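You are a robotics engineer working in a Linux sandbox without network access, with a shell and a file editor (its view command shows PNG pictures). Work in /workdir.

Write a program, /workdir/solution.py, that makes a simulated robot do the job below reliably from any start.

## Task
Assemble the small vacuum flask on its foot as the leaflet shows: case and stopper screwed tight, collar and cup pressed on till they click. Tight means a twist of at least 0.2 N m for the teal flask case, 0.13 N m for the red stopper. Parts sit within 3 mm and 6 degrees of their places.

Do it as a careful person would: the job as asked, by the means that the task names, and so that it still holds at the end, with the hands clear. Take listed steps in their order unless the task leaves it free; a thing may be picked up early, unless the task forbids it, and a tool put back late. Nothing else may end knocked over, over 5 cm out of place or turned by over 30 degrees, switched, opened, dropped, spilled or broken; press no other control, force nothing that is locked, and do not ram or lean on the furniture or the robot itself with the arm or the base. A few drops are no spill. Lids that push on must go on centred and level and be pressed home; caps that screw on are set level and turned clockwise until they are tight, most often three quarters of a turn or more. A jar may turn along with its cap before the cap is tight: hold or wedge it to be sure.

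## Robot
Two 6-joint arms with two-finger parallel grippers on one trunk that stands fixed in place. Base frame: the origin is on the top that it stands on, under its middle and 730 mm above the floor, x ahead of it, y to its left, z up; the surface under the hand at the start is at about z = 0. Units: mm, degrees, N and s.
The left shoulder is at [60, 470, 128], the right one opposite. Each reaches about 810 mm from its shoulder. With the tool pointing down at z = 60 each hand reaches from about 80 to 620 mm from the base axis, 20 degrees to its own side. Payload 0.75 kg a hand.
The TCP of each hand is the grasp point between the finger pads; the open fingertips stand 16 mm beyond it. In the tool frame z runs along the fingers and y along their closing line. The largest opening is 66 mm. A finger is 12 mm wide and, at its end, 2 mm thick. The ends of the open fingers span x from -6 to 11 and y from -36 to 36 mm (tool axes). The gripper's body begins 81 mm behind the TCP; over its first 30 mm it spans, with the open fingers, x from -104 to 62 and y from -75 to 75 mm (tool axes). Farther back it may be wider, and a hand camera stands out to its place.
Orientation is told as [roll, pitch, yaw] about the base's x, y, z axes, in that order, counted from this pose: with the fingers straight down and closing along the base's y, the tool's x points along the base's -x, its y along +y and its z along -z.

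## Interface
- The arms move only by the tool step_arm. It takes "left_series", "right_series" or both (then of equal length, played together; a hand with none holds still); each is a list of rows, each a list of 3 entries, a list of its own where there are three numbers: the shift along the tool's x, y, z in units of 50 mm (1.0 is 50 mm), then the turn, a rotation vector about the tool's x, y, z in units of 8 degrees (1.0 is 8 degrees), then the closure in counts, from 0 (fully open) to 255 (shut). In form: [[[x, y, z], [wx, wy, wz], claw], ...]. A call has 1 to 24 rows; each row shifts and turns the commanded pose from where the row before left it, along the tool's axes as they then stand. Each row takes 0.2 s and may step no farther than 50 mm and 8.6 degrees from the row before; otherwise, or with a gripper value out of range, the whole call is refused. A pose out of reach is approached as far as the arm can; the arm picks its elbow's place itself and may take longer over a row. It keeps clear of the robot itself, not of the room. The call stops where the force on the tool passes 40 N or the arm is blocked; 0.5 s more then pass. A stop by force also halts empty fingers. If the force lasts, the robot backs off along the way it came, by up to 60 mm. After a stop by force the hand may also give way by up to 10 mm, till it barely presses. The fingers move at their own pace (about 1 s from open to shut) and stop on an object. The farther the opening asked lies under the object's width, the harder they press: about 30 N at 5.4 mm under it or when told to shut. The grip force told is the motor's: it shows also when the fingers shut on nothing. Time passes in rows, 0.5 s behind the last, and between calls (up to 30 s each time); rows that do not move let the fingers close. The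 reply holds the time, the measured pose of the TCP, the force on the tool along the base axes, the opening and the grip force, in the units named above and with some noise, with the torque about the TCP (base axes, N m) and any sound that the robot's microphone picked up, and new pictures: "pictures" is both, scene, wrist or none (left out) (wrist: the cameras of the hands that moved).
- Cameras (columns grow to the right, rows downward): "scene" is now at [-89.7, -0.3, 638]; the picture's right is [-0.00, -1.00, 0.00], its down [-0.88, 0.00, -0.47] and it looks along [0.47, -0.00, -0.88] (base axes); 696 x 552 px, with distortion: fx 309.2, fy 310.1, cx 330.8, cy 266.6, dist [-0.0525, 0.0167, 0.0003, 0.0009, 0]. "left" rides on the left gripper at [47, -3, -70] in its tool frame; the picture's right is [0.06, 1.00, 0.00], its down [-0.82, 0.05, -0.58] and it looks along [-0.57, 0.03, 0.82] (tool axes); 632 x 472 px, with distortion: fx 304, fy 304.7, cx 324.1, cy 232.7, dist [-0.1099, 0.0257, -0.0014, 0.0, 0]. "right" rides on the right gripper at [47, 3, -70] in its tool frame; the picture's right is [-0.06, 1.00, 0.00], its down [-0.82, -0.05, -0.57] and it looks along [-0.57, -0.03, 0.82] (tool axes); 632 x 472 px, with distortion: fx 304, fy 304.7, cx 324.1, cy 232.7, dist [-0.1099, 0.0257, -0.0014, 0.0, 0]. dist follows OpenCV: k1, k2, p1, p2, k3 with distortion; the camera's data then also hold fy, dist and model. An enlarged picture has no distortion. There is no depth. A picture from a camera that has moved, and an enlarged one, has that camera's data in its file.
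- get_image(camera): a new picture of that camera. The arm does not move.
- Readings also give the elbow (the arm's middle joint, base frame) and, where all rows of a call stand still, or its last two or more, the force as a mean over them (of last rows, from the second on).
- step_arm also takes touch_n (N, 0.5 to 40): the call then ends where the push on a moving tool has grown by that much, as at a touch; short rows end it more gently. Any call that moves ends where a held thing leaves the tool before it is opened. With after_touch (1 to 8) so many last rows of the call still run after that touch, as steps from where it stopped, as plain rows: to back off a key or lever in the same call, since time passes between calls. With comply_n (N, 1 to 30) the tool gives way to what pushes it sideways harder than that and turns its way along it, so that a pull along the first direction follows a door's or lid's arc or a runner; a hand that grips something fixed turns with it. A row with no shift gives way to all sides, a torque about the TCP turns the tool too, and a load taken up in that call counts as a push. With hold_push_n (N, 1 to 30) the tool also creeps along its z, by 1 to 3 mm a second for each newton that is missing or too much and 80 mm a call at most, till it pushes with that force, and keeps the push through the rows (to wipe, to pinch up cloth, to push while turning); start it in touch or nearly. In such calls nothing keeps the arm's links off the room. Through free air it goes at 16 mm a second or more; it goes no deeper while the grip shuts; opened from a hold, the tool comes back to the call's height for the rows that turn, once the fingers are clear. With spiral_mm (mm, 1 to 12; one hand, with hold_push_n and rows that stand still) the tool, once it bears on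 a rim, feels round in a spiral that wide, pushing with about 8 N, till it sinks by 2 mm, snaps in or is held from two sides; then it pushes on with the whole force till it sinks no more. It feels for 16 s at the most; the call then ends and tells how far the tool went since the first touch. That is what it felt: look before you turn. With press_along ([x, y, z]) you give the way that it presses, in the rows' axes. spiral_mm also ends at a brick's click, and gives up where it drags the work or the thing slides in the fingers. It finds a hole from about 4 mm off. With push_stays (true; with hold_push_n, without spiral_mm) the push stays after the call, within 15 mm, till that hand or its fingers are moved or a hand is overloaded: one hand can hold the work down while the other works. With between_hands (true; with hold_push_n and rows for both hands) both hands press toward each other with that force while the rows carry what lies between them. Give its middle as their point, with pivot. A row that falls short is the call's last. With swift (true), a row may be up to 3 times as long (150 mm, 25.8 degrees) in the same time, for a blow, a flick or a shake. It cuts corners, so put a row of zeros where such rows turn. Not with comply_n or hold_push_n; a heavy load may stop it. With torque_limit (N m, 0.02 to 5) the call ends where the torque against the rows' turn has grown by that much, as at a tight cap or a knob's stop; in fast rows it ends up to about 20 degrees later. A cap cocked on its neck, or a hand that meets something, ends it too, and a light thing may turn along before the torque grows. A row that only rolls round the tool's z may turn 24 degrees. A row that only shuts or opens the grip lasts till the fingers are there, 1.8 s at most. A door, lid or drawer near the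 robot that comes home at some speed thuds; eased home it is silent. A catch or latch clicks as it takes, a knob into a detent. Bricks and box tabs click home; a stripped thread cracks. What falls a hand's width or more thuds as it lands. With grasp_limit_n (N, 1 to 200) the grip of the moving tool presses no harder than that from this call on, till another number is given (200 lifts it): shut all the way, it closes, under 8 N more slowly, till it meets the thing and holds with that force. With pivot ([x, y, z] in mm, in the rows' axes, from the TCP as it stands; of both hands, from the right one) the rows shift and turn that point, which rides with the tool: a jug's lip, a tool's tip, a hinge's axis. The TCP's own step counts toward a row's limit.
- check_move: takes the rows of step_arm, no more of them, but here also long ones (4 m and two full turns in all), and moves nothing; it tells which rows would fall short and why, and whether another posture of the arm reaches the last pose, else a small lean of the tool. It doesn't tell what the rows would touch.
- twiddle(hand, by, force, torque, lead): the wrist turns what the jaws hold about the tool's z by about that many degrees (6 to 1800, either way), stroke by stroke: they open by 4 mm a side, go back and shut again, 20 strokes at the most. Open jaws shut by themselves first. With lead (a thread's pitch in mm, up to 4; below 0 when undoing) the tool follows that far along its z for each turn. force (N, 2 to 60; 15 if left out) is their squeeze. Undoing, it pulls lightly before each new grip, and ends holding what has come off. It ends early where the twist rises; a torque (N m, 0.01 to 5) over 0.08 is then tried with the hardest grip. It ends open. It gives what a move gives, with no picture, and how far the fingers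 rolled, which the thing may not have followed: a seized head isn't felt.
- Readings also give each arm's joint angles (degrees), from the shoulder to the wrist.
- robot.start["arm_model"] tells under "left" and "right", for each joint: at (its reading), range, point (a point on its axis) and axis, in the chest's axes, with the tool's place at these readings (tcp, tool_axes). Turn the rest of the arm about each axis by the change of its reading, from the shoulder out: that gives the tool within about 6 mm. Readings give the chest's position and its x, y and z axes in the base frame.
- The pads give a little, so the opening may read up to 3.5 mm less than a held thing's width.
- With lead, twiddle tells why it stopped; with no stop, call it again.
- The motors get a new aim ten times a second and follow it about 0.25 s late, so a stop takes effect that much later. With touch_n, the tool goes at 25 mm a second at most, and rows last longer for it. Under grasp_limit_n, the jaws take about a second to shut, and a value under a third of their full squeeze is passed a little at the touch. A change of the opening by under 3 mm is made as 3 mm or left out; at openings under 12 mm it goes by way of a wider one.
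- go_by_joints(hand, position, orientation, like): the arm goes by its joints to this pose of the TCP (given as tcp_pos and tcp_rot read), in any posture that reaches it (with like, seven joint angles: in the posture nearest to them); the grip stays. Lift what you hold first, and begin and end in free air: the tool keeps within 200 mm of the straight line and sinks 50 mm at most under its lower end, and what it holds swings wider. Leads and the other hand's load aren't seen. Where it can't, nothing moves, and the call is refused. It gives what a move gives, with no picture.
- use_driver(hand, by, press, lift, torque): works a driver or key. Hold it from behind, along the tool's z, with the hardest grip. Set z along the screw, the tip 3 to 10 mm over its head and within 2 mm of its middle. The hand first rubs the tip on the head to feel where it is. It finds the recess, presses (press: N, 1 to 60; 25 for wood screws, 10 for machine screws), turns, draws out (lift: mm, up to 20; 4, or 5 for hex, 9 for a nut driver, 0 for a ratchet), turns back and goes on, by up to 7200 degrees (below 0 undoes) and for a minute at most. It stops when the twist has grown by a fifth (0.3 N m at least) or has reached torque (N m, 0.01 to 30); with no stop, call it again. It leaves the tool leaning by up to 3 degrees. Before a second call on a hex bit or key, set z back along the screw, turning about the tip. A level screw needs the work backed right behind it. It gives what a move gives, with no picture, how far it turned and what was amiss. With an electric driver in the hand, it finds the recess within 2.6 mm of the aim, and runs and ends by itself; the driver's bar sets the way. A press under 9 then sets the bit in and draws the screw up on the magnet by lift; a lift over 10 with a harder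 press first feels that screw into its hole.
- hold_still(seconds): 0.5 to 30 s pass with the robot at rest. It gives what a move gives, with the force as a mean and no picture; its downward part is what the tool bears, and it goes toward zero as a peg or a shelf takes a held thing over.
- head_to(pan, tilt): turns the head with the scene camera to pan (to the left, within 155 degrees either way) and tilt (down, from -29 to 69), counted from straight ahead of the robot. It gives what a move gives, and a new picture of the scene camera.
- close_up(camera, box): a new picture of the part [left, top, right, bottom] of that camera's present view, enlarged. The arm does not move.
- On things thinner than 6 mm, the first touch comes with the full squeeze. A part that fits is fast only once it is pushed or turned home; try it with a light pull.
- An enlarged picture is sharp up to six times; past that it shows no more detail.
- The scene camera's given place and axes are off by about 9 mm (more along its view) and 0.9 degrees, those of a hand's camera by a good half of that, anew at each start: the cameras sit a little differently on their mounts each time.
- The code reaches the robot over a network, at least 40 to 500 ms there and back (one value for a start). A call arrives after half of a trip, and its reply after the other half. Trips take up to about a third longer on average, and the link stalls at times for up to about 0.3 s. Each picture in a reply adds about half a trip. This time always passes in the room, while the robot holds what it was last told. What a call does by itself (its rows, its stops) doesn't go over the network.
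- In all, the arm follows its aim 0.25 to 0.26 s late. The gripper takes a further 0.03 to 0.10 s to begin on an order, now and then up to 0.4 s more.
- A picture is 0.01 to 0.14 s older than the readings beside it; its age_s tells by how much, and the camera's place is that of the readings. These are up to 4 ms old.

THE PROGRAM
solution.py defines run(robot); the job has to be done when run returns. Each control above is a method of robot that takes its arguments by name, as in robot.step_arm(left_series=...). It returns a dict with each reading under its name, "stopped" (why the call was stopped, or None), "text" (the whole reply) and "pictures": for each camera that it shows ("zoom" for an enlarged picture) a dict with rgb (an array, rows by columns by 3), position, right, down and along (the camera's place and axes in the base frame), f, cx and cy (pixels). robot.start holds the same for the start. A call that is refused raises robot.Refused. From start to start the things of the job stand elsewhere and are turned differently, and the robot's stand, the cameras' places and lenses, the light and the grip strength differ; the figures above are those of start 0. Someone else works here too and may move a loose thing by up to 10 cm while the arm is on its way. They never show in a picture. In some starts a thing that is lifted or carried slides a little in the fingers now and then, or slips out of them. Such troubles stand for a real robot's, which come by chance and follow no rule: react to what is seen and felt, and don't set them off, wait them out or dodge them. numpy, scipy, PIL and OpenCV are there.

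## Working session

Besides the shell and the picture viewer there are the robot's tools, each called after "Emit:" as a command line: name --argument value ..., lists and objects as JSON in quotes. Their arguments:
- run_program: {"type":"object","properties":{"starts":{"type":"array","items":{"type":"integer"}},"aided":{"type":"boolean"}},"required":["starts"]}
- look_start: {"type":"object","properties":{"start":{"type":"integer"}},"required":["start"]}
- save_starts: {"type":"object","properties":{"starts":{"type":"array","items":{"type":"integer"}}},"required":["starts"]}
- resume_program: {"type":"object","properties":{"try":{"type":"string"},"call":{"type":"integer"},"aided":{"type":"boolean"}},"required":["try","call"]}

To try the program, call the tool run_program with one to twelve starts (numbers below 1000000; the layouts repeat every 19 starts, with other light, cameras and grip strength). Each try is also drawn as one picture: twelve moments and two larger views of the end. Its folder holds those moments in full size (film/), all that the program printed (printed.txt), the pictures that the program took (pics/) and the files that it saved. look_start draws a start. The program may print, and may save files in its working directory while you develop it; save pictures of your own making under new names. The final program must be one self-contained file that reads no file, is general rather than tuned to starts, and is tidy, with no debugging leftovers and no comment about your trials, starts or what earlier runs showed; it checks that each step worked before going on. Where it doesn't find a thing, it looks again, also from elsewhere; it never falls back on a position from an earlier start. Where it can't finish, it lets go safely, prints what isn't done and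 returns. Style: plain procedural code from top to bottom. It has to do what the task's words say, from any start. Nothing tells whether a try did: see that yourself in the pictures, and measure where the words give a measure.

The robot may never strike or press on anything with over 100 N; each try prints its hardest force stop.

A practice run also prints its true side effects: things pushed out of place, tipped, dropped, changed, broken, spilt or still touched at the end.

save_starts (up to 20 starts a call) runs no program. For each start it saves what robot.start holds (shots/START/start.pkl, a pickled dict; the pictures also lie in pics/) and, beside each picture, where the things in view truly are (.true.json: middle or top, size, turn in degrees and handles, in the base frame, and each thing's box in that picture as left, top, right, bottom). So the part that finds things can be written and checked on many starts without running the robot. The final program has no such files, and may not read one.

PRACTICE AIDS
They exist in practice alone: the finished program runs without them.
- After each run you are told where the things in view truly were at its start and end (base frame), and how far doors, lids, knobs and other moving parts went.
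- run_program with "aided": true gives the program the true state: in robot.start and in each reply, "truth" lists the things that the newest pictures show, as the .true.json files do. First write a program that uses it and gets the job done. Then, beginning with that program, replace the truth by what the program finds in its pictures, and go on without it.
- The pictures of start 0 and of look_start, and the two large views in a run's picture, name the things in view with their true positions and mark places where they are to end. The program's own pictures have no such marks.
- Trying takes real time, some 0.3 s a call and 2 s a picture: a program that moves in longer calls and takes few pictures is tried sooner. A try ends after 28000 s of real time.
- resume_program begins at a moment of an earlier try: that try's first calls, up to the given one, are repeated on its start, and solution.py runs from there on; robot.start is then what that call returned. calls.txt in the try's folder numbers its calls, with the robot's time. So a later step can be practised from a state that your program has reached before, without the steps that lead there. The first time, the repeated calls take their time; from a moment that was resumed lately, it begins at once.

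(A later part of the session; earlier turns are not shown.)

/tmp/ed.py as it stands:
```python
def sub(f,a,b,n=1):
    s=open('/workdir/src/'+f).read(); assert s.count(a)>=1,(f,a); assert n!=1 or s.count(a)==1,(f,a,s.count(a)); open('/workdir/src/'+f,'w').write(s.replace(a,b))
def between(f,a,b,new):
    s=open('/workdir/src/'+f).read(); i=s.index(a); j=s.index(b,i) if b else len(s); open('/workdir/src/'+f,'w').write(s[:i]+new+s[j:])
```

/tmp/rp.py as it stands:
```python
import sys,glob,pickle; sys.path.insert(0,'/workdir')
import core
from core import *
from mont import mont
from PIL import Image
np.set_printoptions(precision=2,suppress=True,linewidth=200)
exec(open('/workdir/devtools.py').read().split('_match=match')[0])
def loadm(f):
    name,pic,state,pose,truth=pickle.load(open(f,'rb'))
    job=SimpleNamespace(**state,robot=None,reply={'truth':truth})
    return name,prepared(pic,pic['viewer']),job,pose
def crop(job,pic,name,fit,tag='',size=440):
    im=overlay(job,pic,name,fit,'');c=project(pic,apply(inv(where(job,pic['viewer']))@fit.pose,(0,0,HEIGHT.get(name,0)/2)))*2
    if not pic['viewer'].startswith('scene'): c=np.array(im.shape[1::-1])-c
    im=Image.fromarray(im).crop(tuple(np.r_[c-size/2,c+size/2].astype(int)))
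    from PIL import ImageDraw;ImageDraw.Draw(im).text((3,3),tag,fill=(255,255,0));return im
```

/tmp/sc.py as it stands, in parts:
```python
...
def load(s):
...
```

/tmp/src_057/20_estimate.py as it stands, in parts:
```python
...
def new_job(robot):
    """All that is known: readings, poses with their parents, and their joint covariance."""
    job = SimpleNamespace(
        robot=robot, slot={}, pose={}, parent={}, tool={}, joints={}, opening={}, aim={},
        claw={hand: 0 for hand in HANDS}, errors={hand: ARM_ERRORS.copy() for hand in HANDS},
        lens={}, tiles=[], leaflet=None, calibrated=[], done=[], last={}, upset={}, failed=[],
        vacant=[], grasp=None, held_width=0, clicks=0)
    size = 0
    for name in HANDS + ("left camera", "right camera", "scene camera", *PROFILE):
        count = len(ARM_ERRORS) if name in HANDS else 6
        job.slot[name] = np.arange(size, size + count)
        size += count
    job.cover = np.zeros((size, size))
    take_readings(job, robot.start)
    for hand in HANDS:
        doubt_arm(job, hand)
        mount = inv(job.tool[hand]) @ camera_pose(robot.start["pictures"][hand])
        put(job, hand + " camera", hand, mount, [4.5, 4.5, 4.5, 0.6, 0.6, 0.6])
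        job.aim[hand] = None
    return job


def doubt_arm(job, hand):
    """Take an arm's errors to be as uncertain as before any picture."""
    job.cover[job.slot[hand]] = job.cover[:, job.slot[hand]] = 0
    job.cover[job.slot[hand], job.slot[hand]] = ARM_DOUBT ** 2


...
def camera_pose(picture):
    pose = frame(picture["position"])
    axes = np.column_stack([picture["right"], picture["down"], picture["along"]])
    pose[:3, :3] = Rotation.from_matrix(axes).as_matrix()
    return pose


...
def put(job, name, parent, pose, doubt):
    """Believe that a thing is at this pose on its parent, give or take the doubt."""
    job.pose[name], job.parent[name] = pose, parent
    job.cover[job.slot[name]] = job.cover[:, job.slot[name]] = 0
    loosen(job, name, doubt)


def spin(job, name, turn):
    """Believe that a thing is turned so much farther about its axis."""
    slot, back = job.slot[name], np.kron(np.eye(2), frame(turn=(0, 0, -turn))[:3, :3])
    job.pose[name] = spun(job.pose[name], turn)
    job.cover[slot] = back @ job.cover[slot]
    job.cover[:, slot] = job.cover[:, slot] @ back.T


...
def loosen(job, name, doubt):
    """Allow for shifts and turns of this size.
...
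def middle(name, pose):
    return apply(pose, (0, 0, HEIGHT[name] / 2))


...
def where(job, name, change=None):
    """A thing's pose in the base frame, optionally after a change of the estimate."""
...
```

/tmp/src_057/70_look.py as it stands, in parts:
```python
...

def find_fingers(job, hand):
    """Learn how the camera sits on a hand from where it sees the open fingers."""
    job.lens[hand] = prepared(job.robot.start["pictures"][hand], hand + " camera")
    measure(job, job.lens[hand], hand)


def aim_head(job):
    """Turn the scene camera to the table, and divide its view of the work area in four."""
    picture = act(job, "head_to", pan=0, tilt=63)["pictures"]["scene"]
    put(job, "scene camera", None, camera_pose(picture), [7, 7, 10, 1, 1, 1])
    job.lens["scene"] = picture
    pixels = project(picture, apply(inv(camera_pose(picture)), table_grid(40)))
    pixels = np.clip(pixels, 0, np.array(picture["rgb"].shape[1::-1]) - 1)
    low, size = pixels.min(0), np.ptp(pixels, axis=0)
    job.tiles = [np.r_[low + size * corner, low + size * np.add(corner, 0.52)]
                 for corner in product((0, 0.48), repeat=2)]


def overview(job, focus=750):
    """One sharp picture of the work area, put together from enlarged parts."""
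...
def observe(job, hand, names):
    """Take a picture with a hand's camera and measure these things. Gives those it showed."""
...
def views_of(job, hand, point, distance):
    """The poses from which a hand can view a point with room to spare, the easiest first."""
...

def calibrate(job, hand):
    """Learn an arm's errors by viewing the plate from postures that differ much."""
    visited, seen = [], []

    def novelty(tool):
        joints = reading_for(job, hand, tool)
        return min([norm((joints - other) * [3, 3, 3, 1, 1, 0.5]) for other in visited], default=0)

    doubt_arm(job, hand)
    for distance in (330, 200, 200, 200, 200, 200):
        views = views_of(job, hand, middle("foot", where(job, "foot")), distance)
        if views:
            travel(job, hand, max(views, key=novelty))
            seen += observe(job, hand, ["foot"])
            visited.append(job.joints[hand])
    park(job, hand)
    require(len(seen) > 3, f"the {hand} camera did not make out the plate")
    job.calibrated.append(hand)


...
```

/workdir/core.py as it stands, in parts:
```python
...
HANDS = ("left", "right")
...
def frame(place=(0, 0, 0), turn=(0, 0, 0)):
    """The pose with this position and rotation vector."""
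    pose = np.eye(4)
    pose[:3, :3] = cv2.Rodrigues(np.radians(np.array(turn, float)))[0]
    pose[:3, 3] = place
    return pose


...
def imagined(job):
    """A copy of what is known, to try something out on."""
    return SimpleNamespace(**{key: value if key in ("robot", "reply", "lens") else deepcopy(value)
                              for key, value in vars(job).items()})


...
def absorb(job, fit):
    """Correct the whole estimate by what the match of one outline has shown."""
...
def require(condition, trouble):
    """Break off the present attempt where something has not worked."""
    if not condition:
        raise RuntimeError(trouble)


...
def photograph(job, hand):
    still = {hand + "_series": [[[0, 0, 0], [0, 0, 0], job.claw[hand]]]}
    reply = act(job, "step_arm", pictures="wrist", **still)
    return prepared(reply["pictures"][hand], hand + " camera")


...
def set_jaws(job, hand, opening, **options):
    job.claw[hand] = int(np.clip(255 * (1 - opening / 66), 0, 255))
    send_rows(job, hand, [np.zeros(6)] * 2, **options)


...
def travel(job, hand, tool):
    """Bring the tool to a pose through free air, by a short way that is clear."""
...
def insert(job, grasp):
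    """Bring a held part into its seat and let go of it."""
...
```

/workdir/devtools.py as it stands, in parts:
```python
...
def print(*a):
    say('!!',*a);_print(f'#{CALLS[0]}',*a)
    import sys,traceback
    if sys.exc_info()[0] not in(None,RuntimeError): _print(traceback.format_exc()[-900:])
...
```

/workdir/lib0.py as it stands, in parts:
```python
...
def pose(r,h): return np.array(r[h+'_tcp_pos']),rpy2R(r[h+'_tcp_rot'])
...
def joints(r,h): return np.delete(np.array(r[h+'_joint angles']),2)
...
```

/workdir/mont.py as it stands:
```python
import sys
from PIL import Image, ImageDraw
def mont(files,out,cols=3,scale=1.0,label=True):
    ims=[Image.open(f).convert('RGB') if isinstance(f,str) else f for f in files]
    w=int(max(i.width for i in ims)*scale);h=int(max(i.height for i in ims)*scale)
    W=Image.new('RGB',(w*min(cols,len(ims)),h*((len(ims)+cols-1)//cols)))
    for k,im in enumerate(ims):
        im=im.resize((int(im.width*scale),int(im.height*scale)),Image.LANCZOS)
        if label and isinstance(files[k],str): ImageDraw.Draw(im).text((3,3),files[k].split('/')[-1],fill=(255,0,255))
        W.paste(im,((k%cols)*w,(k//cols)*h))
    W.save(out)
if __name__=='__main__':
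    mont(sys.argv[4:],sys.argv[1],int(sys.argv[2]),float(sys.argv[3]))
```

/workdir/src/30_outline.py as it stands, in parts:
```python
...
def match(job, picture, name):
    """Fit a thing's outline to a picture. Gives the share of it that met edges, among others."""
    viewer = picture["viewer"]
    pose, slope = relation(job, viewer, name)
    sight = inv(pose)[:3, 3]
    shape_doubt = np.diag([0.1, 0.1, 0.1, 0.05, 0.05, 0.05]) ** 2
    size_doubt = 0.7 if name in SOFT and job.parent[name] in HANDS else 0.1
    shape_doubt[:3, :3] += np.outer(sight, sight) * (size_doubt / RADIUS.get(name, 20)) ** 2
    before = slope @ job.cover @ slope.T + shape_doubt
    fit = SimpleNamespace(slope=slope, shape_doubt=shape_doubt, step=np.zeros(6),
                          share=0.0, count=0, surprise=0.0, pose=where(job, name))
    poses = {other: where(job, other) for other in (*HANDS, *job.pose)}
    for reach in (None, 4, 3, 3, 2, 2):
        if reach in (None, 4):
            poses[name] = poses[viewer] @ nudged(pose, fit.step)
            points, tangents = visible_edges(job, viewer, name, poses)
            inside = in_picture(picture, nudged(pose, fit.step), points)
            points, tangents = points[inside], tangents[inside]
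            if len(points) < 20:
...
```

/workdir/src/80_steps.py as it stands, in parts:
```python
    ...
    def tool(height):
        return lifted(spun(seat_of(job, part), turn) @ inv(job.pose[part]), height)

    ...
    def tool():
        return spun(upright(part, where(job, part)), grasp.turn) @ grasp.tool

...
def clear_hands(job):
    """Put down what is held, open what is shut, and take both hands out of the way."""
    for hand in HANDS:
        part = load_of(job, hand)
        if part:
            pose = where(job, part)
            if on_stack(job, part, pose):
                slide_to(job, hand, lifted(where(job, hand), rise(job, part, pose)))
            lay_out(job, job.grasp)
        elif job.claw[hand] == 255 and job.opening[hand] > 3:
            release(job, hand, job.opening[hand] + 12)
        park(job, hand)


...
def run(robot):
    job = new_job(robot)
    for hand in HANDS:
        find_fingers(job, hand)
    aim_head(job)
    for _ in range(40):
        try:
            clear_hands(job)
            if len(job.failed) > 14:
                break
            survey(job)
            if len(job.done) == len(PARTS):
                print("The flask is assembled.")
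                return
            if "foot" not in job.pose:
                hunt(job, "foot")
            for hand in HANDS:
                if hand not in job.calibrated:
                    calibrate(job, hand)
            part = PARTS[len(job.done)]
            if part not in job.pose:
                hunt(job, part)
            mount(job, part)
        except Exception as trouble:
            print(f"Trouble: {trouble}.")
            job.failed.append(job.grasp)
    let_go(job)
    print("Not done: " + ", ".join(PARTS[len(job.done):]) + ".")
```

View /tmp/a.png

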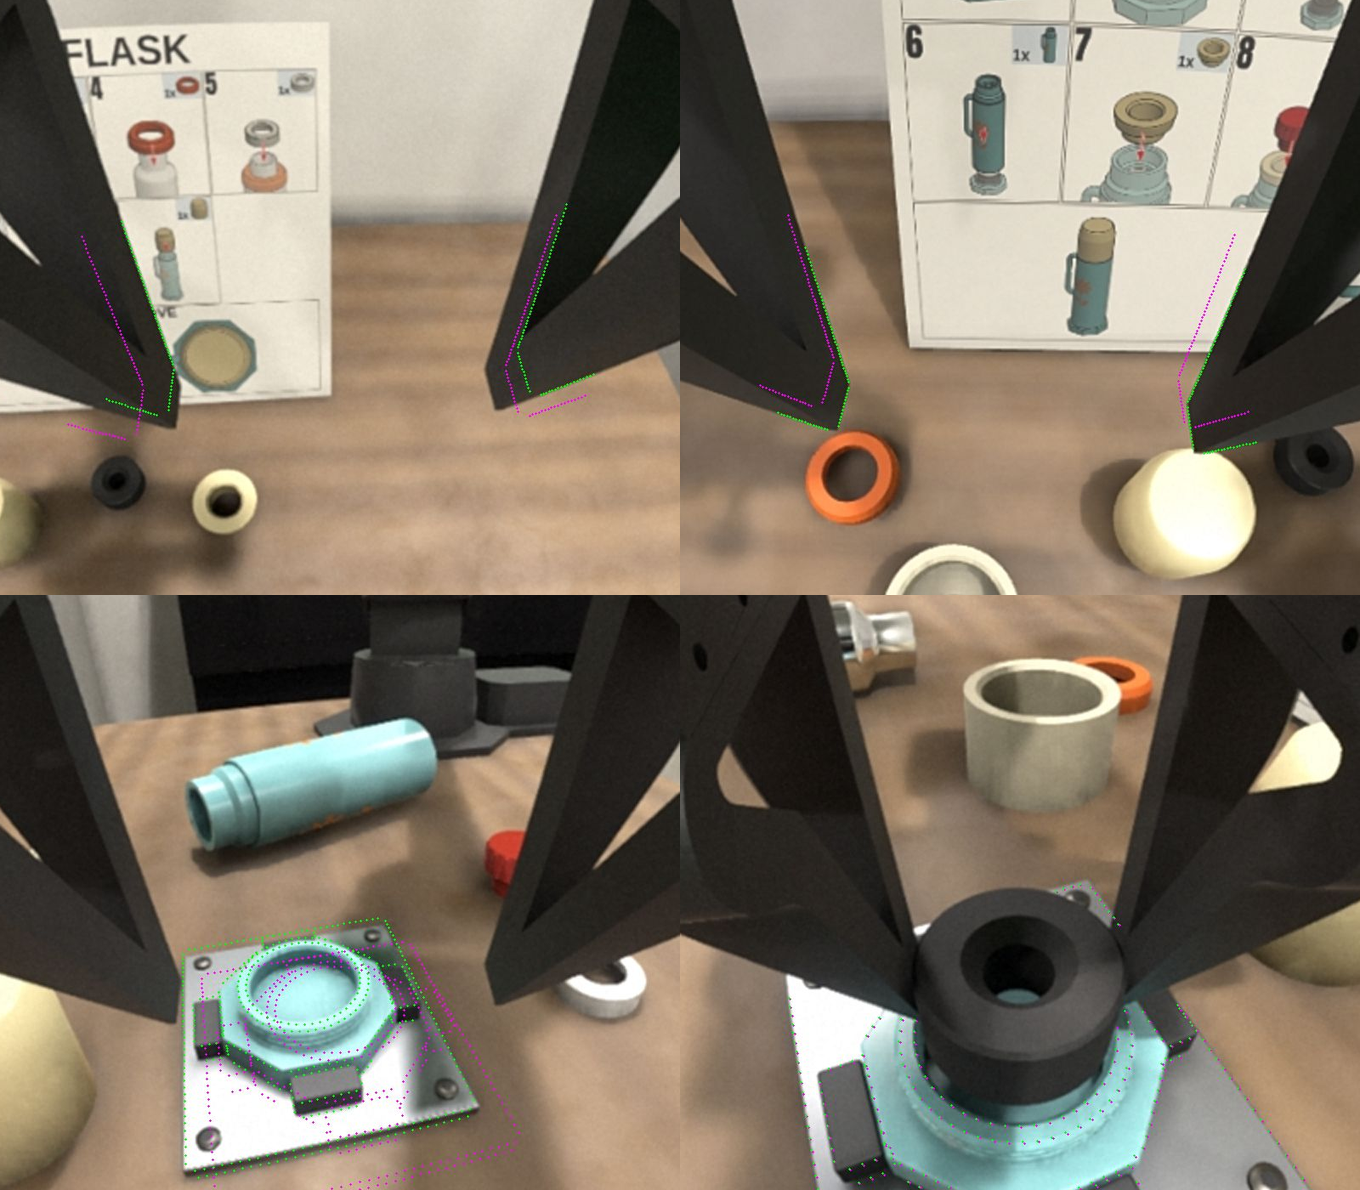

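```bash
cd /workdir; cat > /tmp/u5.py <<'E'
import sys; sys.path.insert(0,'/tmp')
from rp import *
import time
def multi(job,pic,hand,starts):
    out=[]
    for shift in starts:
        trial=imagined(job);trial.pose[hand+' camera']=frame(shift)@job.pose[hand+' camera']
        fit=core.match(trial,pic,hand)
        if fit.count: absorb(trial,fit)
        out.append((fit.share,trial.pose[hand+' camera'][:3,3]))
    return out
starts=[(0,0,0)]+list(product((-4,4),repeat=3))
R=[];t=time.time()
for d in sorted(glob.glob('/workdir/runs/05[5-8]_*')):
    _,_,job,_=loadm(d+'/m001_left.pkl')
    for hand,fs in(('left',['m001_left','m003_foot','m006_foot']),('right',['m002_right','m009_foot','m012_foot'])):
        res=[]
        for f in fs:
            if not glob.glob(f'{d}/{f}.pkl'): continue
            _,pic,j2,_=loadm(f'{d}/{f}.pkl')
            if not pic['viewer'].startswith(hand): continue
            job.opening=j2.opening
            o=multi(job,pic,hand,starts);b=max(o,key=lambda e:e[0]);res.append((f,o,b))
        ref=np.median([b[1] for f,o,b in res],0)
        for f,o,b in res:
            wrong=[s for s,p in o if norm(p-ref)>2]
            R.append((b[0],norm(b[1]-ref),o[0][0],norm(o[0][1]-ref),max(wrong,default=0),len(wrong)))
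            if b[0]<.88 or norm(b[1]-ref)>1.2 or norm(o[0][1]-ref)>2 or max(wrong,default=0)>.8: print(d[-11:],hand,f,np.round(R[-1],2),ref)
R=np.array(R);print(len(R),time.time()-t,np.percentile(R,[0,5,50,95,100],axis=0))
E
python3 /tmp/u5.py
```

```text
056_start55 right m002_right [0.98 0.01 0.98 0.01 0.86 2.  ] [ 53.32   1.35 -81.11]
056_start55 right m009_foot [1.   0.11 1.   0.11 0.88 2.  ] [ 53.32   1.35 -81.11]
056_start55 right m012_foot [1.   0.02 1.   0.02 0.85 2.  ] [ 53.32   1.35 -81.11]
057_start70 right m009_foot [0.96 0.25 0.95 0.14 0.86 2.  ] [ 48.8    8.05 -79.15]
058_start86 right m002_right [ 1.    0.02  0.72 13.88  0.87  5.  ] [ 52.14   5.23 -81.3 ]
058_start86 right m009_foot [ 1.    0.1   0.83 10.87  0.84  6.  ] [ 52.14   5.23 -81.3 ]
058_start86 right m012_foot [0.99 0.24 0.66 5.85 0.82 5.  ] [ 52.14   5.23 -81.3 ]
168 211.2507302761078 [[ 0.91  0.    0.66  0.    0.    0.  ]
 [ 0.96  0.01  0.95  0.01  0.    0.  ]
 [ 1.    0.1   1.    0.11  0.    0.  ]
 [ 1.    0.32  1.    0.34  0.71  2.  ]
 [ 1.    0.45  1.   13.88  0.88  6.  ]]
```

```bash
cd /workdir && python3 - <<'E'
exec(open('/tmp/ed.py').read())
between('70_look.py','def find_fingers','def aim_head','')
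sub('70_look.py','''def calibrate(job, hand):
    """Learn an arm's errors by viewing the plate from postures that differ much."""
''','''def find_fingers(job, hand):
    """Learn how the camera sits on a hand from where it sees the open fingers."""
    viewer, best = hand + " camera", (0.6, None)
    picture = job.lens[hand] = photograph(job, hand)
    for shift in product((-5, 5), (-4, 4), (-8, 0, 8)):
        trial = imagined(job)
        put_camera(trial, hand, picture, shift)
        fit = match(trial, picture, hand)
        if fit.share > best[0]:
            loosen(trial, viewer, [30, 30, 30, 0, 0, 0])
            absorb(trial, fit)
            best = fit.share, trial
    require(best[1], f"the {hand} camera did not make out the fingers")
    vars(job).update(vars(best[1]))


def calibrate(job, hand):
    """Learn an arm's errors by viewing the plate from postures that differ much."""
''')
sub('70_look.py','''    doubt_arm(job, hand)
    for distance in (330, 200, 200, 200, 200, 200):
        views = views_of(job, hand, middle("foot", where(job, "foot")), distance)
        if views:
            travel(job, hand, max(views, key=novelty))
''','''    doubt_arm(job, hand)
    set_jaws(job, hand, 66)
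    for distance in (330, 200, 200, 200, 200, 200):
        views = views_of(job, hand, middle("foot", where(job, "foot")), distance)
        if views:
            travel(job, hand, max(views, key=novelty))
            if not visited:
                find_fingers(job, hand)
''')
sub('20_estimate.py','''        mount = inv(job.tool[hand]) @ camera_pose(robot.start["pictures"][hand])
        put(job, hand + " camera", hand, mount, [4.5, 4.5, 4.5, 0.6, 0.6, 0.6])
''','''        put_camera(job, hand, robot.start["pictures"][hand])
''')
sub('20_estimate.py','''def spin(job, name, turn):''','''def put_camera(job, hand, picture, shift=(0, 0, 0)):
    """Believe that a hand's camera sits about where its newest picture says, or shifted so."""
    mount = frame(shift) @ inv(job.tool[hand]) @ camera_pose(picture)
    put(job, hand + " camera", hand, mount, [4.5, 4.5, 4.5, 0.6, 0.6, 0.6])


def spin(job, name, turn):''')
sub('80_steps.py','''    for hand in HANDS:
        find_fingers(job, hand)
''','')
sub('80_steps.py','''            job.failed.append(job.grasp)
''','''            job.failed.append(job.grasp)
            if len(job.failed) % 4 == 0:
                job.calibrated.clear()
''')
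E
awk 'length>100' src/*.py
cat > dev/recal.py <<'E'

_mount2=mount
def mount(job,part):
    _mount2(job,part)
    if job.done and job.done[-1]==part and part in('liner','seal','collar'): job.calibrated.clear()
E
./build.sh devtools.py dev/recal.py; rm -rf runs/0[1-3][2-9]_* runs/02?_* runs/03?_* 2>/dev/null; ls runs | wc -l
```

```text
92
```

Emit:
run_program --starts '[86,90]'

```text
start 86: the program ran to its end; ended at 1034 s after 603 calls; force stops 0; side effects: none; picture: runs/059_start86/film.png
truly, at the start (base frame, mm): black liner cushion middle [395.0, -142.0, 10.0], turned -42.0 degrees; silvered glass liner middle [215.0, 184.0, 24.0], turned 86.0 degrees; orange shoulder ring middle [384.0, 121.0, 7.0], turned -108.0 degrees; white mouth seal middle [122.0, -61.0, 6.0], turned -114.0 degrees; teal flask case middle [210.0, -276.0, 24.0], turned 112.0 degrees; cream pouring collar middle [373.0, -230.0, 11.0], turned 108.0 degrees; red stopper middle [118.0, -142.0, 15.0], turned 114.0 degrees; cream cup middle [362.0, -53.0, 29.0], turned -139.0 degrees; flask foot middle [250.0, -70.0, 16.0], turned -90.0 degrees; flask leaflet middle [562.0, -112.0, 133.0], turned -90.0 degrees
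truly, at the end (base frame, mm): teal flask case middle [250.0, -58.0, 105.0], turned -90.0 degrees; cream pouring collar middle [250.0, -70.0, 193.0], turned 139.0 degrees; red stopper middle [118.0, -142.0, 15.0], turned 114.0 degrees; cream cup middle [362.0, -53.0, 29.0], turned -139.0 degrees; burnt flower die middle [220.0, 540.0, 16.0], turned -90.0 degrees; silver foil guide middle [260.0, 720.0, 40.0], turned -90.0 degrees; new flower die middle [260.0, 720.0, 32.0], turned -90.0 degrees; black die frame middle [260.0, 720.0, 29.0], turned -90.0 degrees; foil head leaflet middle [573.0, 720.0, 133.0], turned -90.0 degrees
#477 Trouble: the left camera did not make out the plate.
#486 Trouble: the left camera did not make out the plate.
#495 Trouble: the left camera did not make out the plate.
#504 Trouble: the left camera did not make out the plate.
#513 Trouble: the left camera did not make out the plate.
#522 Trouble: the left camera did not make out the plate.
#531 Trouble: the left camera did not make out the plate.
#540 Trouble: the left camera did not make out the plate.
#549 Trouble: the left camera did not make out the plate.
#558 Trouble: the left camera did not make out the plate.
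#567 Trouble: the left camera did not make out the plate.
#576 Trouble: the left camera did not make out the plate.
#585 Trouble: the left camera did not make out the plate.
#594 Trouble: the left camera did not make out the plate.
#603 Trouble: the left camera did not make out the plate.
#603 Not done: stopper, cup.

start 90: the program ran to its end; ended at 1102 s after 646 calls; force stops 0; side effects: none; picture: runs/059_start90/film.png
truly, at the start (base frame, mm): black liner cushion middle [204.0, 194.0, 10.0], turned 111.0 degrees; silvered glass liner middle [379.0, 279.0, 24.0], turned -127.0 degrees; orange shoulder ring middle [376.0, 141.0, 7.0], turned 163.0 degrees; white mouth seal middle [274.0, 366.0, 6.0], turned -103.0 degrees; teal flask case middle [397.0, 9.0, 24.0], turned -156.0 degrees; cream pouring collar middle [95.0, 147.0, 11.0], turned -8.0 degrees; red stopper middle [282.0, -140.0, 15.0], turned 10.0 degrees; cream cup middle [20.0, -106.0, 29.0], turned -156.0 degrees; flask foot middle [250.0, 80.0, 16.0], turned -90.0 degrees; flask leaflet middle [575.0, 62.0, 133.0], turned -91.0 degrees
truly, at the end (base frame, mm): white mouth seal middle [250.0, 80.0, 172.0], turned -66.0 degrees; teal flask case middle [251.0, 92.0, 105.0], turned -94.0 degrees; cream pouring collar middle [250.0, 80.0, 193.0], turned 49.0 degrees; red stopper middle [282.0, -140.0, 15.0], turned 10.0 degrees; cream cup middle [20.0, -106.0, 29.0], turned -156.0 degrees; burnt flower die middle [220.0, 690.0, 16.0], turned -90.0 degrees
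#520 Trouble: the left camera did not make out the plate.
#529 Trouble: the left camera did not make out the plate.
#538 Trouble: the left camera did not make out the plate.
#547 Trouble: the left camera did not make out the plate.
#556 Trouble: the left camera did not make out the plate.
#565 Trouble: the left camera did not make out the plate.
#574 Trouble: the left camera did not make out the plate.
#583 Trouble: the left camera did not make out the plate.
#592 Trouble: the left camera did not make out the plate.
#601 Trouble: the left camera did not make out the plate.
#610 Trouble: the left camera did not make out the plate.
#619 Trouble: the left camera did not make out the plate.
#628 Trouble: the left camera did not make out the plate.
#637 Trouble: the left camera did not make out the plate.
#646 Trouble: the left camera did not make out the plate.
#646 Not done: stopper, cup.
```

```bash
cd /workdir; for s in 86 90; do grep "foot share\|left share\|right share\|^> calib\|^> mount\|!!" runs/059_start$s/dev.txt | sed 's/  */ /g; s/ step.*//; s/ share//; s/ surprise//; s/^ [0-9]*@[0-9]*//' | awk '/calibrate/{p=1; printf "\n"} /mount/{p=0} p{printf "%s;",$0}' | head -11 | cut -c1-230; done
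```

```text
> calibrate left; left foot 0.86 n 484 2.1; left foot 0.82 n 394 1.5; left foot 0.81 n 400 0.8; left foot 0.79 n 404 0.8; left foot 0.81 n 408 0.8; left foot 0.76 n 465 1.3;
> calibrate right; right foot 0.74 n 443 1.2; right foot 0.80 n 438 1.0; right foot 0.76 n 430 1.1; right foot 0.76 n 409 1.0; right foot 0.78 n 394 1.0; right foot 0.83 n 404 2.0;
> calibrate left; left foot 0.84 n 356 0.6; left foot 0.70 n 377 0.9; left foot 0.88 n 371 0.4; left foot 0.89 n 345 0.9; left foot 0.91 n 344 0.4; left foot 0.72 n 376 0.5;
> calibrate right; right foot 0.77 n 365 0.7; right foot 0.86 n 352 1.0; right foot 0.81 n 354 0.9; right foot 0.75 n 378 1.4; right foot 0.76 n 381 0.5; right foot 0.76 n 377 0.9;
> calibrate left; left foot 0.85 n 358 0.4; left foot 0.74 n 380 0.9; left foot 0.86 n 376 0.6; left foot 0.89 n 348 1.4; left foot 0.89 n 346 0.8; left foot 0.71 n 380 0.4;
> calibrate right; right foot 0.77 n 368 0.5; right foot 0.84 n 349 0.6; right foot 0.84 n 358 0.9; right foot 0.74 n 378 1.3; right foot 0.78 n 383 0.6; right foot 0.77 n 383 0.8;
> calibrate left; left foot 0.84 n 282 0.5;!! Trouble: the left camera did not make out the plate.;
> calibrate left; left foot 0.89 n 283 0.3;!! Trouble: the left camera did not make out the plate.;
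> calibrate left; left foot 0.88 n 282 0.2;!! Trouble: the left camera did not make out the plate.;
> calibrate left; left foot 0.90 n 283 0.2;!! Trouble: the left camera did not make out the plate.;

> calibrate left; left foot 0.77 n 449 0.9; left foot 0.70 n 434 1.8; left foot 0.67 n 425 1.1; left foot 0.82 n 399 1.3; left foot 0.75 n 396 1.1; left foot 0.78 n 392 1.9;
> calibrate right; right foot 0.79 n 452 1.0; right foot 0.75 n 401 0.9; right foot 0.75 n 403 1.2; right foot 0.78 n 407 1.3; right foot 0.76 n 392 1.9; right foot 0.76 n 466 0.7;
> calibrate left; left foot 0.74 n 362 0.7; left foot 0.74 n 350 0.7; left foot 0.75 n 357 1.3; left foot 0.71 n 376 1.6; left foot 0.66 n 379 0.7; left foot 0.72 n 380 0.4;
> calibrate right; right foot 0.83 n 363 0.3; right foot 0.73 n 379 1.1; right foot 0.81 n 351 0.8; right foot 0.73 n 373 1.5; right foot 0.83 n 376 0.5; right foot 0.89 n 351 0.5;
> calibrate left; left foot 0.77 n 364 0.6; left foot 0.72 n 352 0.8; left foot 0.73 n 355 1.6; left foot 0.71 n 376 1.6; left foot 0.69 n 382 0.4; left foot 0.70 n 379 0.5;
> calibrate right; right foot 0.83 n 366 0.3; right foot 0.78 n 378 0.9; right foot 0.82 n 350 0.6; right foot 0.72 n 373 1.5; right foot 0.82 n 378 0.7; right foot 0.87 n 351 0.6;
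> calibrate left; left foot 0.84 n 287 0.6;!! Trouble: the left camera did not make out the plate.;
> calibrate left; left foot 0.83 n 287 0.5;!! Trouble: the left camera did not make out the plate.;
> calibrate left; left foot 0.80 n 286 0.2;!! Trouble: the left camera did not make out the plate.;
> calibrate left; left foot 0.84 n 286 0.2;!! Trouble: the left camera did not make out the plate.;
```

```bash
cd /workdir && python3 - <<'E'
exec(open('/tmp/ed.py').read())
sub('70_look.py','''    for distance in (330, 200, 200, 200, 200, 200):
        views = views_of(job, hand, middle("foot", where(job, "foot")), distance)
        if views:
            travel(job, hand, max(views, key=novelty))
            if not visited:
                find_fingers(job, hand)
            seen += observe(job, hand, ["foot"])
            visited.append(job.joints[hand])
''','''    for nearest in (330, 200, 200, 200, 200, 200):
        for distance in range(nearest, 400, 40):
            views = views_of(job, hand, middle("foot", where(job, "foot")), distance)
            if views:
                travel(job, hand, max(views, key=novelty))
                if not visited:
                    find_fingers(job, hand)
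                seen += observe(job, hand, ["foot"])
                visited.append(job.joints[hand])
                break
''')
E
cat > dev/recal.py <<'E'

_mount2=mount
def mount(job,part):
    _mount2(job,part)
    if job.done and job.done[-1]==part and part in('case','stopper'): job.calibrated.clear()
E
./build.sh devtools.py dev/recal.py; cat > /tmp/u6.py <<'E'
import sys; sys.path.insert(0,'/tmp')
from rp import *
for d in sorted(glob.glob('/workdir/runs/05[78]_*')):
    job=SimpleNamespace(**pickle.load(open(sorted(glob.glob(d+'/state*.pkl'))[-1],'rb')),robot=None,reply={})
    c=middle('foot',where(job,'foot'))
    print(d[-7:],len(job.done),c[:2].round(),[[len(views_of(job,h,c,k)) for k in (200,240,280,320,330)] for h in HANDS])
E
python3 /tmp/u6.py
```

```text
start58 8 [244. -21.] [[0, 3, 8, 13, 12], [0, 3, 9, 14, 13]]
start60 8 [298.  33.] [[0, 3, 9, 13, 13], [0, 3, 10, 13, 13]]
start62 8 [298. -70.] [[0, 4, 8, 12, 12], [0, 3, 10, 14, 14]]
start66 8 [ 249. -118.] [[0, 3, 6, 9, 9], [0, 3, 10, 12, 11]]
start67 8 [244. -71.] [[0, 3, 7, 10, 10], [0, 4, 10, 14, 14]]
start68 8 [301.  32.] [[0, 4, 9, 12, 13], [0, 3, 8, 12, 12]]
start69 8 [199.  30.] [[0, 3, 8, 7, 12], [0, 2, 8, 11, 10]]
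start70 8 [297. -22.] [[0, 3, 8, 13, 12], [0, 3, 9, 13, 13]]
start82 8 [294.  29.] [[0, 3, 9, 13, 13], [0, 3, 9, 12, 11]]
start72 8 [297.  31.] [[0, 3, 9, 14, 13], [0, 3, 10, 13, 13]]
start74 8 [253. -21.] [[0, 3, 8, 13, 13], [0, 3, 9, 13, 12]]
start77 8 [244. -21.] [[0, 3, 8, 13, 12], [0, 3, 9, 14, 13]]
start79 8 [300.  33.] [[0, 3, 9, 14, 13], [0, 3, 10, 13, 13]]
start81 8 [297. -69.] [[0, 5, 8, 12, 12], [0, 4, 10, 14, 14]]
start85 8 [ 249. -118.] [[0, 3, 6, 9, 9], [0, 3, 10, 12, 11]]
start86 0 [243. -72.] [[14, 9, 11, 10, 10], [37, 33, 34, 31, 30]]
start87 8 [302.  33.] [[0, 3, 9, 13, 13], [0, 3, 8, 12, 12]]
start88 8 [199.  30.] [[0, 3, 8, 12, 12], [0, 2, 8, 11, 10]]
start89 8 [298. -22.] [[0, 3, 8, 13, 12], [0, 3, 9, 13, 13]]
```

```bash
cd /workdir && ls && wc -l src/*.py && grep -n "def calibrate" -A70 src/*.py | head -130; cat dev/recal.py
```

```text
__pycache__
build.sh
core.py
dev
devtools.py
fing.py
lib0.py
meas.py
mkstate.py
mont.py
pics
plate.py
runs
shots
solution.py
src
start0
sysid.py
sysid2.py
  222 src/10_geometry.py
  202 src/20_estimate.py
  315 src/30_outline.py
  238 src/40_find.py
  189 src/50_motion.py
  355 src/60_plan.py
  214 src/70_look.py
  384 src/80_steps.py
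 2119 total
src/70_look.py:164:def calibrate(job, hand):
src/70_look.py-165-    """Learn an arm's errors by viewing the plate from postures that differ much."""
src/70_look.py-166-    visited, seen = [], []
src/70_look.py-167-
src/70_look.py-168-    def novelty(tool):
src/70_look.py-169-        joints = reading_for(job, hand, tool)
src/70_look.py-170-        return min([norm((joints - other) * [3, 3, 3, 1, 1, 0.5]) for other in visited], default=0)
src/70_look.py-171-
src/70_look.py-172-    doubt_arm(job, hand)
src/70_look.py-173-    set_jaws(job, hand, 66)
src/70_look.py-174-    for nearest in (330, 200, 200, 200, 200, 200):
src/70_look.py-175-        for distance in range(nearest, 400, 40):
src/70_look.py-176-            views = views_of(job, hand, middle("foot", where(job, "foot")), distance)
src/70_look.py-177-            if views:
src/70_look.py-178-                travel(job, hand, max(views, key=novelty))
src/70_look.py-179-                if not visited:
src/70_look.py-180-                    find_fingers(job, hand)
src/70_look.py-181-                seen += observe(job, hand, ["foot"])
src/70_look.py-182-                visited.append(job.joints[hand])
src/70_look.py-183-                break
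src/70_look.py-184-    park(job, hand)
src/70_look.py-185-    require(len(seen) > 3, f"the {hand} camera did not make out the plate")
src/70_look.py-186-    job.calibrated.append(hand)
src/70_look.py-187-
src/70_look.py-188-
src/70_look.py-189-def showing(job, hand, tool, name):
src/70_look.py-190-    """How much of a thing's upper end the hand's camera would see from a pose of the tool."""
src/70_look.py-191-    viewer = hand + " camera"
src/70_look.py-192-    trial = copy(job)
src/70_look.py-193-    trial.joints = {**job.joints, hand: reading_for(job, hand, tool)}
src/70_look.py-194-    points, _ = visible_edges(trial, viewer, name)
src/70_look.py-195-    points = points[points[:, 2] > HEIGHT[name] - 25]
src/70_look.py-196-    pose = inv(where(trial, viewer)) @ where(trial, name)
src/70_look.py-197-    return in_picture(job.lens[hand], pose, points, 15).sum()
src/70_look.py-198-
src/70_look.py-199-
src/70_look.py-200-def peek(job, hand, tool, name):
src/70_look.py-201-    """Go to a pose near this one from which the camera sees a thing past the hand's load."""
src/70_look.py-202-    room = surroundings(job, hand)
src/70_look.py-203-    best = 0, None
src/70_look.py-204-    for shift in product(range(-90, 91, 30), range(-90, 91, 30), (15, 40, 70)):
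src/70_look.py-205-        view = frame(shift) @ tool
src/70_look.py-206-        worth = np.exp(-norm(shift) / 150)
src/70_look.py-207-        if worth * 250 > best[0] and awkwardness(job, hand, view, room, 8) < np.inf:
src/70_look.py-208-            worth *= showing(job, hand, view, name)
src/70_look.py-209-            if worth > best[0]:
src/70_look.py-210-                best = worth, view
src/70_look.py-211-    if best[1] is not None:
src/70_look.py-212-        travel(job, hand, best[1])
src/70_look.py-213-
src/70_look.py-214-

_mount2=mount
def mount(job,part):
    _mount2(job,part)
    if job.done and job.done[-1]==part and part in('case','stopper'): job.calibrated.clear()
```

```bash
cd /workdir && cat build.sh && ./build.sh devtools.py dev/recal.py && tail -8 solution.py
```

```text
#!/bin/sh
# usage: build.sh [extra files...]
cd /workdir; cat src/[0-9]*.py > core.py; cat core.py "$@" > solution.py; python3 -m py_compile solution.py
def spin(job,name,turn):
    _spin(job,name,turn);x=where(job,name)[:3,:3]@HANDLE[2]*[1,1,0] if tilt_of(where(job,name))<20 else [0,0]
    say('   SPIN',turn,'handle heading',np.degrees(np.arctan2(x[1],x[0])).round(1))

_mount2=mount
def mount(job,part):
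    _mount2(job,part)
    if job.done and job.done[-1]==part and part in('case','stopper'): job.calibrated.clear()
```

Emit:
run_program --starts '[86,90]'

```text
start 86: the program ran to its end; ended at 1297 s after 711 calls; force stops 0; side effects: none; picture: runs/060_start86/film.png
truly, at the start (base frame, mm): black liner cushion middle [395.0, -142.0, 10.0], turned -42.0 degrees; silvered glass liner middle [215.0, 184.0, 24.0], turned 86.0 degrees; orange shoulder ring middle [384.0, 121.0, 7.0], turned -108.0 degrees; white mouth seal middle [122.0, -61.0, 6.0], turned -114.0 degrees; teal flask case middle [210.0, -276.0, 24.0], turned 112.0 degrees; cream pouring collar middle [373.0, -230.0, 11.0], turned 108.0 degrees; red stopper middle [118.0, -142.0, 15.0], turned 114.0 degrees; cream cup middle [362.0, -53.0, 29.0], turned -139.0 degrees; flask foot middle [250.0, -70.0, 16.0], turned -90.0 degrees; flask leaflet middle [562.0, -112.0, 133.0], turned -90.0 degrees
truly, at the end (base frame, mm): teal flask case middle [250.0, -58.0, 105.0], turned -91.0 degrees; cream pouring collar middle [250.0, -69.0, 193.0], turned 33.0 degrees; red stopper middle [250.0, -69.0, 203.0], turned -17.0 degrees; cream cup middle [250.0, -70.0, 194.0], turned 156.0 degrees; burnt flower die middle [220.0, 540.0, 16.0], turned -90.0 degrees; silver foil guide middle [260.0, 720.0, 40.0], turned -90.0 degrees; new flower die middle [260.0, 720.0, 32.0], turned -90.0 degrees; black die frame middle [260.0, 720.0, 29.0], turned -90.0 degrees; foil head leaflet middle [573.0, 720.0, 133.0], turned -90.0 degrees
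#372 Trouble: the collar is not where it was.
#711 The flask is assembled.

start 90: the program ran to its end; ended at 1240 s after 669 calls; force stops 0; side effects: none; picture: runs/060_start90/film.png
truly, at the start (base frame, mm): black liner cushion middle [204.0, 194.0, 10.0], turned 111.0 degrees; silvered glass liner middle [379.0, 279.0, 24.0], turned -127.0 degrees; orange shoulder ring middle [376.0, 141.0, 7.0], turned 163.0 degrees; white mouth seal middle [274.0, 366.0, 6.0], turned -103.0 degrees; teal flask case middle [397.0, 9.0, 24.0], turned -156.0 degrees; cream pouring collar middle [95.0, 147.0, 11.0], turned -8.0 degrees; red stopper middle [282.0, -140.0, 15.0], turned 10.0 degrees; cream cup middle [20.0, -106.0, 29.0], turned -156.0 degrees; flask foot middle [250.0, 80.0, 16.0], turned -90.0 degrees; flask leaflet middle [575.0, 62.0, 133.0], turned -91.0 degrees
truly, at the end (base frame, mm): teal flask case middle [251.0, 92.0, 105.0], turned -93.0 degrees; cream pouring collar middle [250.0, 80.0, 193.0], turned -27.0 degrees; cream cup middle [250.0, 80.0, 195.0], turned 140.0 degrees; burnt flower die middle [220.0, 690.0, 16.0], turned -90.0 degrees
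#50 Trouble: the cushion is not where it was.
#669 The flask is assembled.
```

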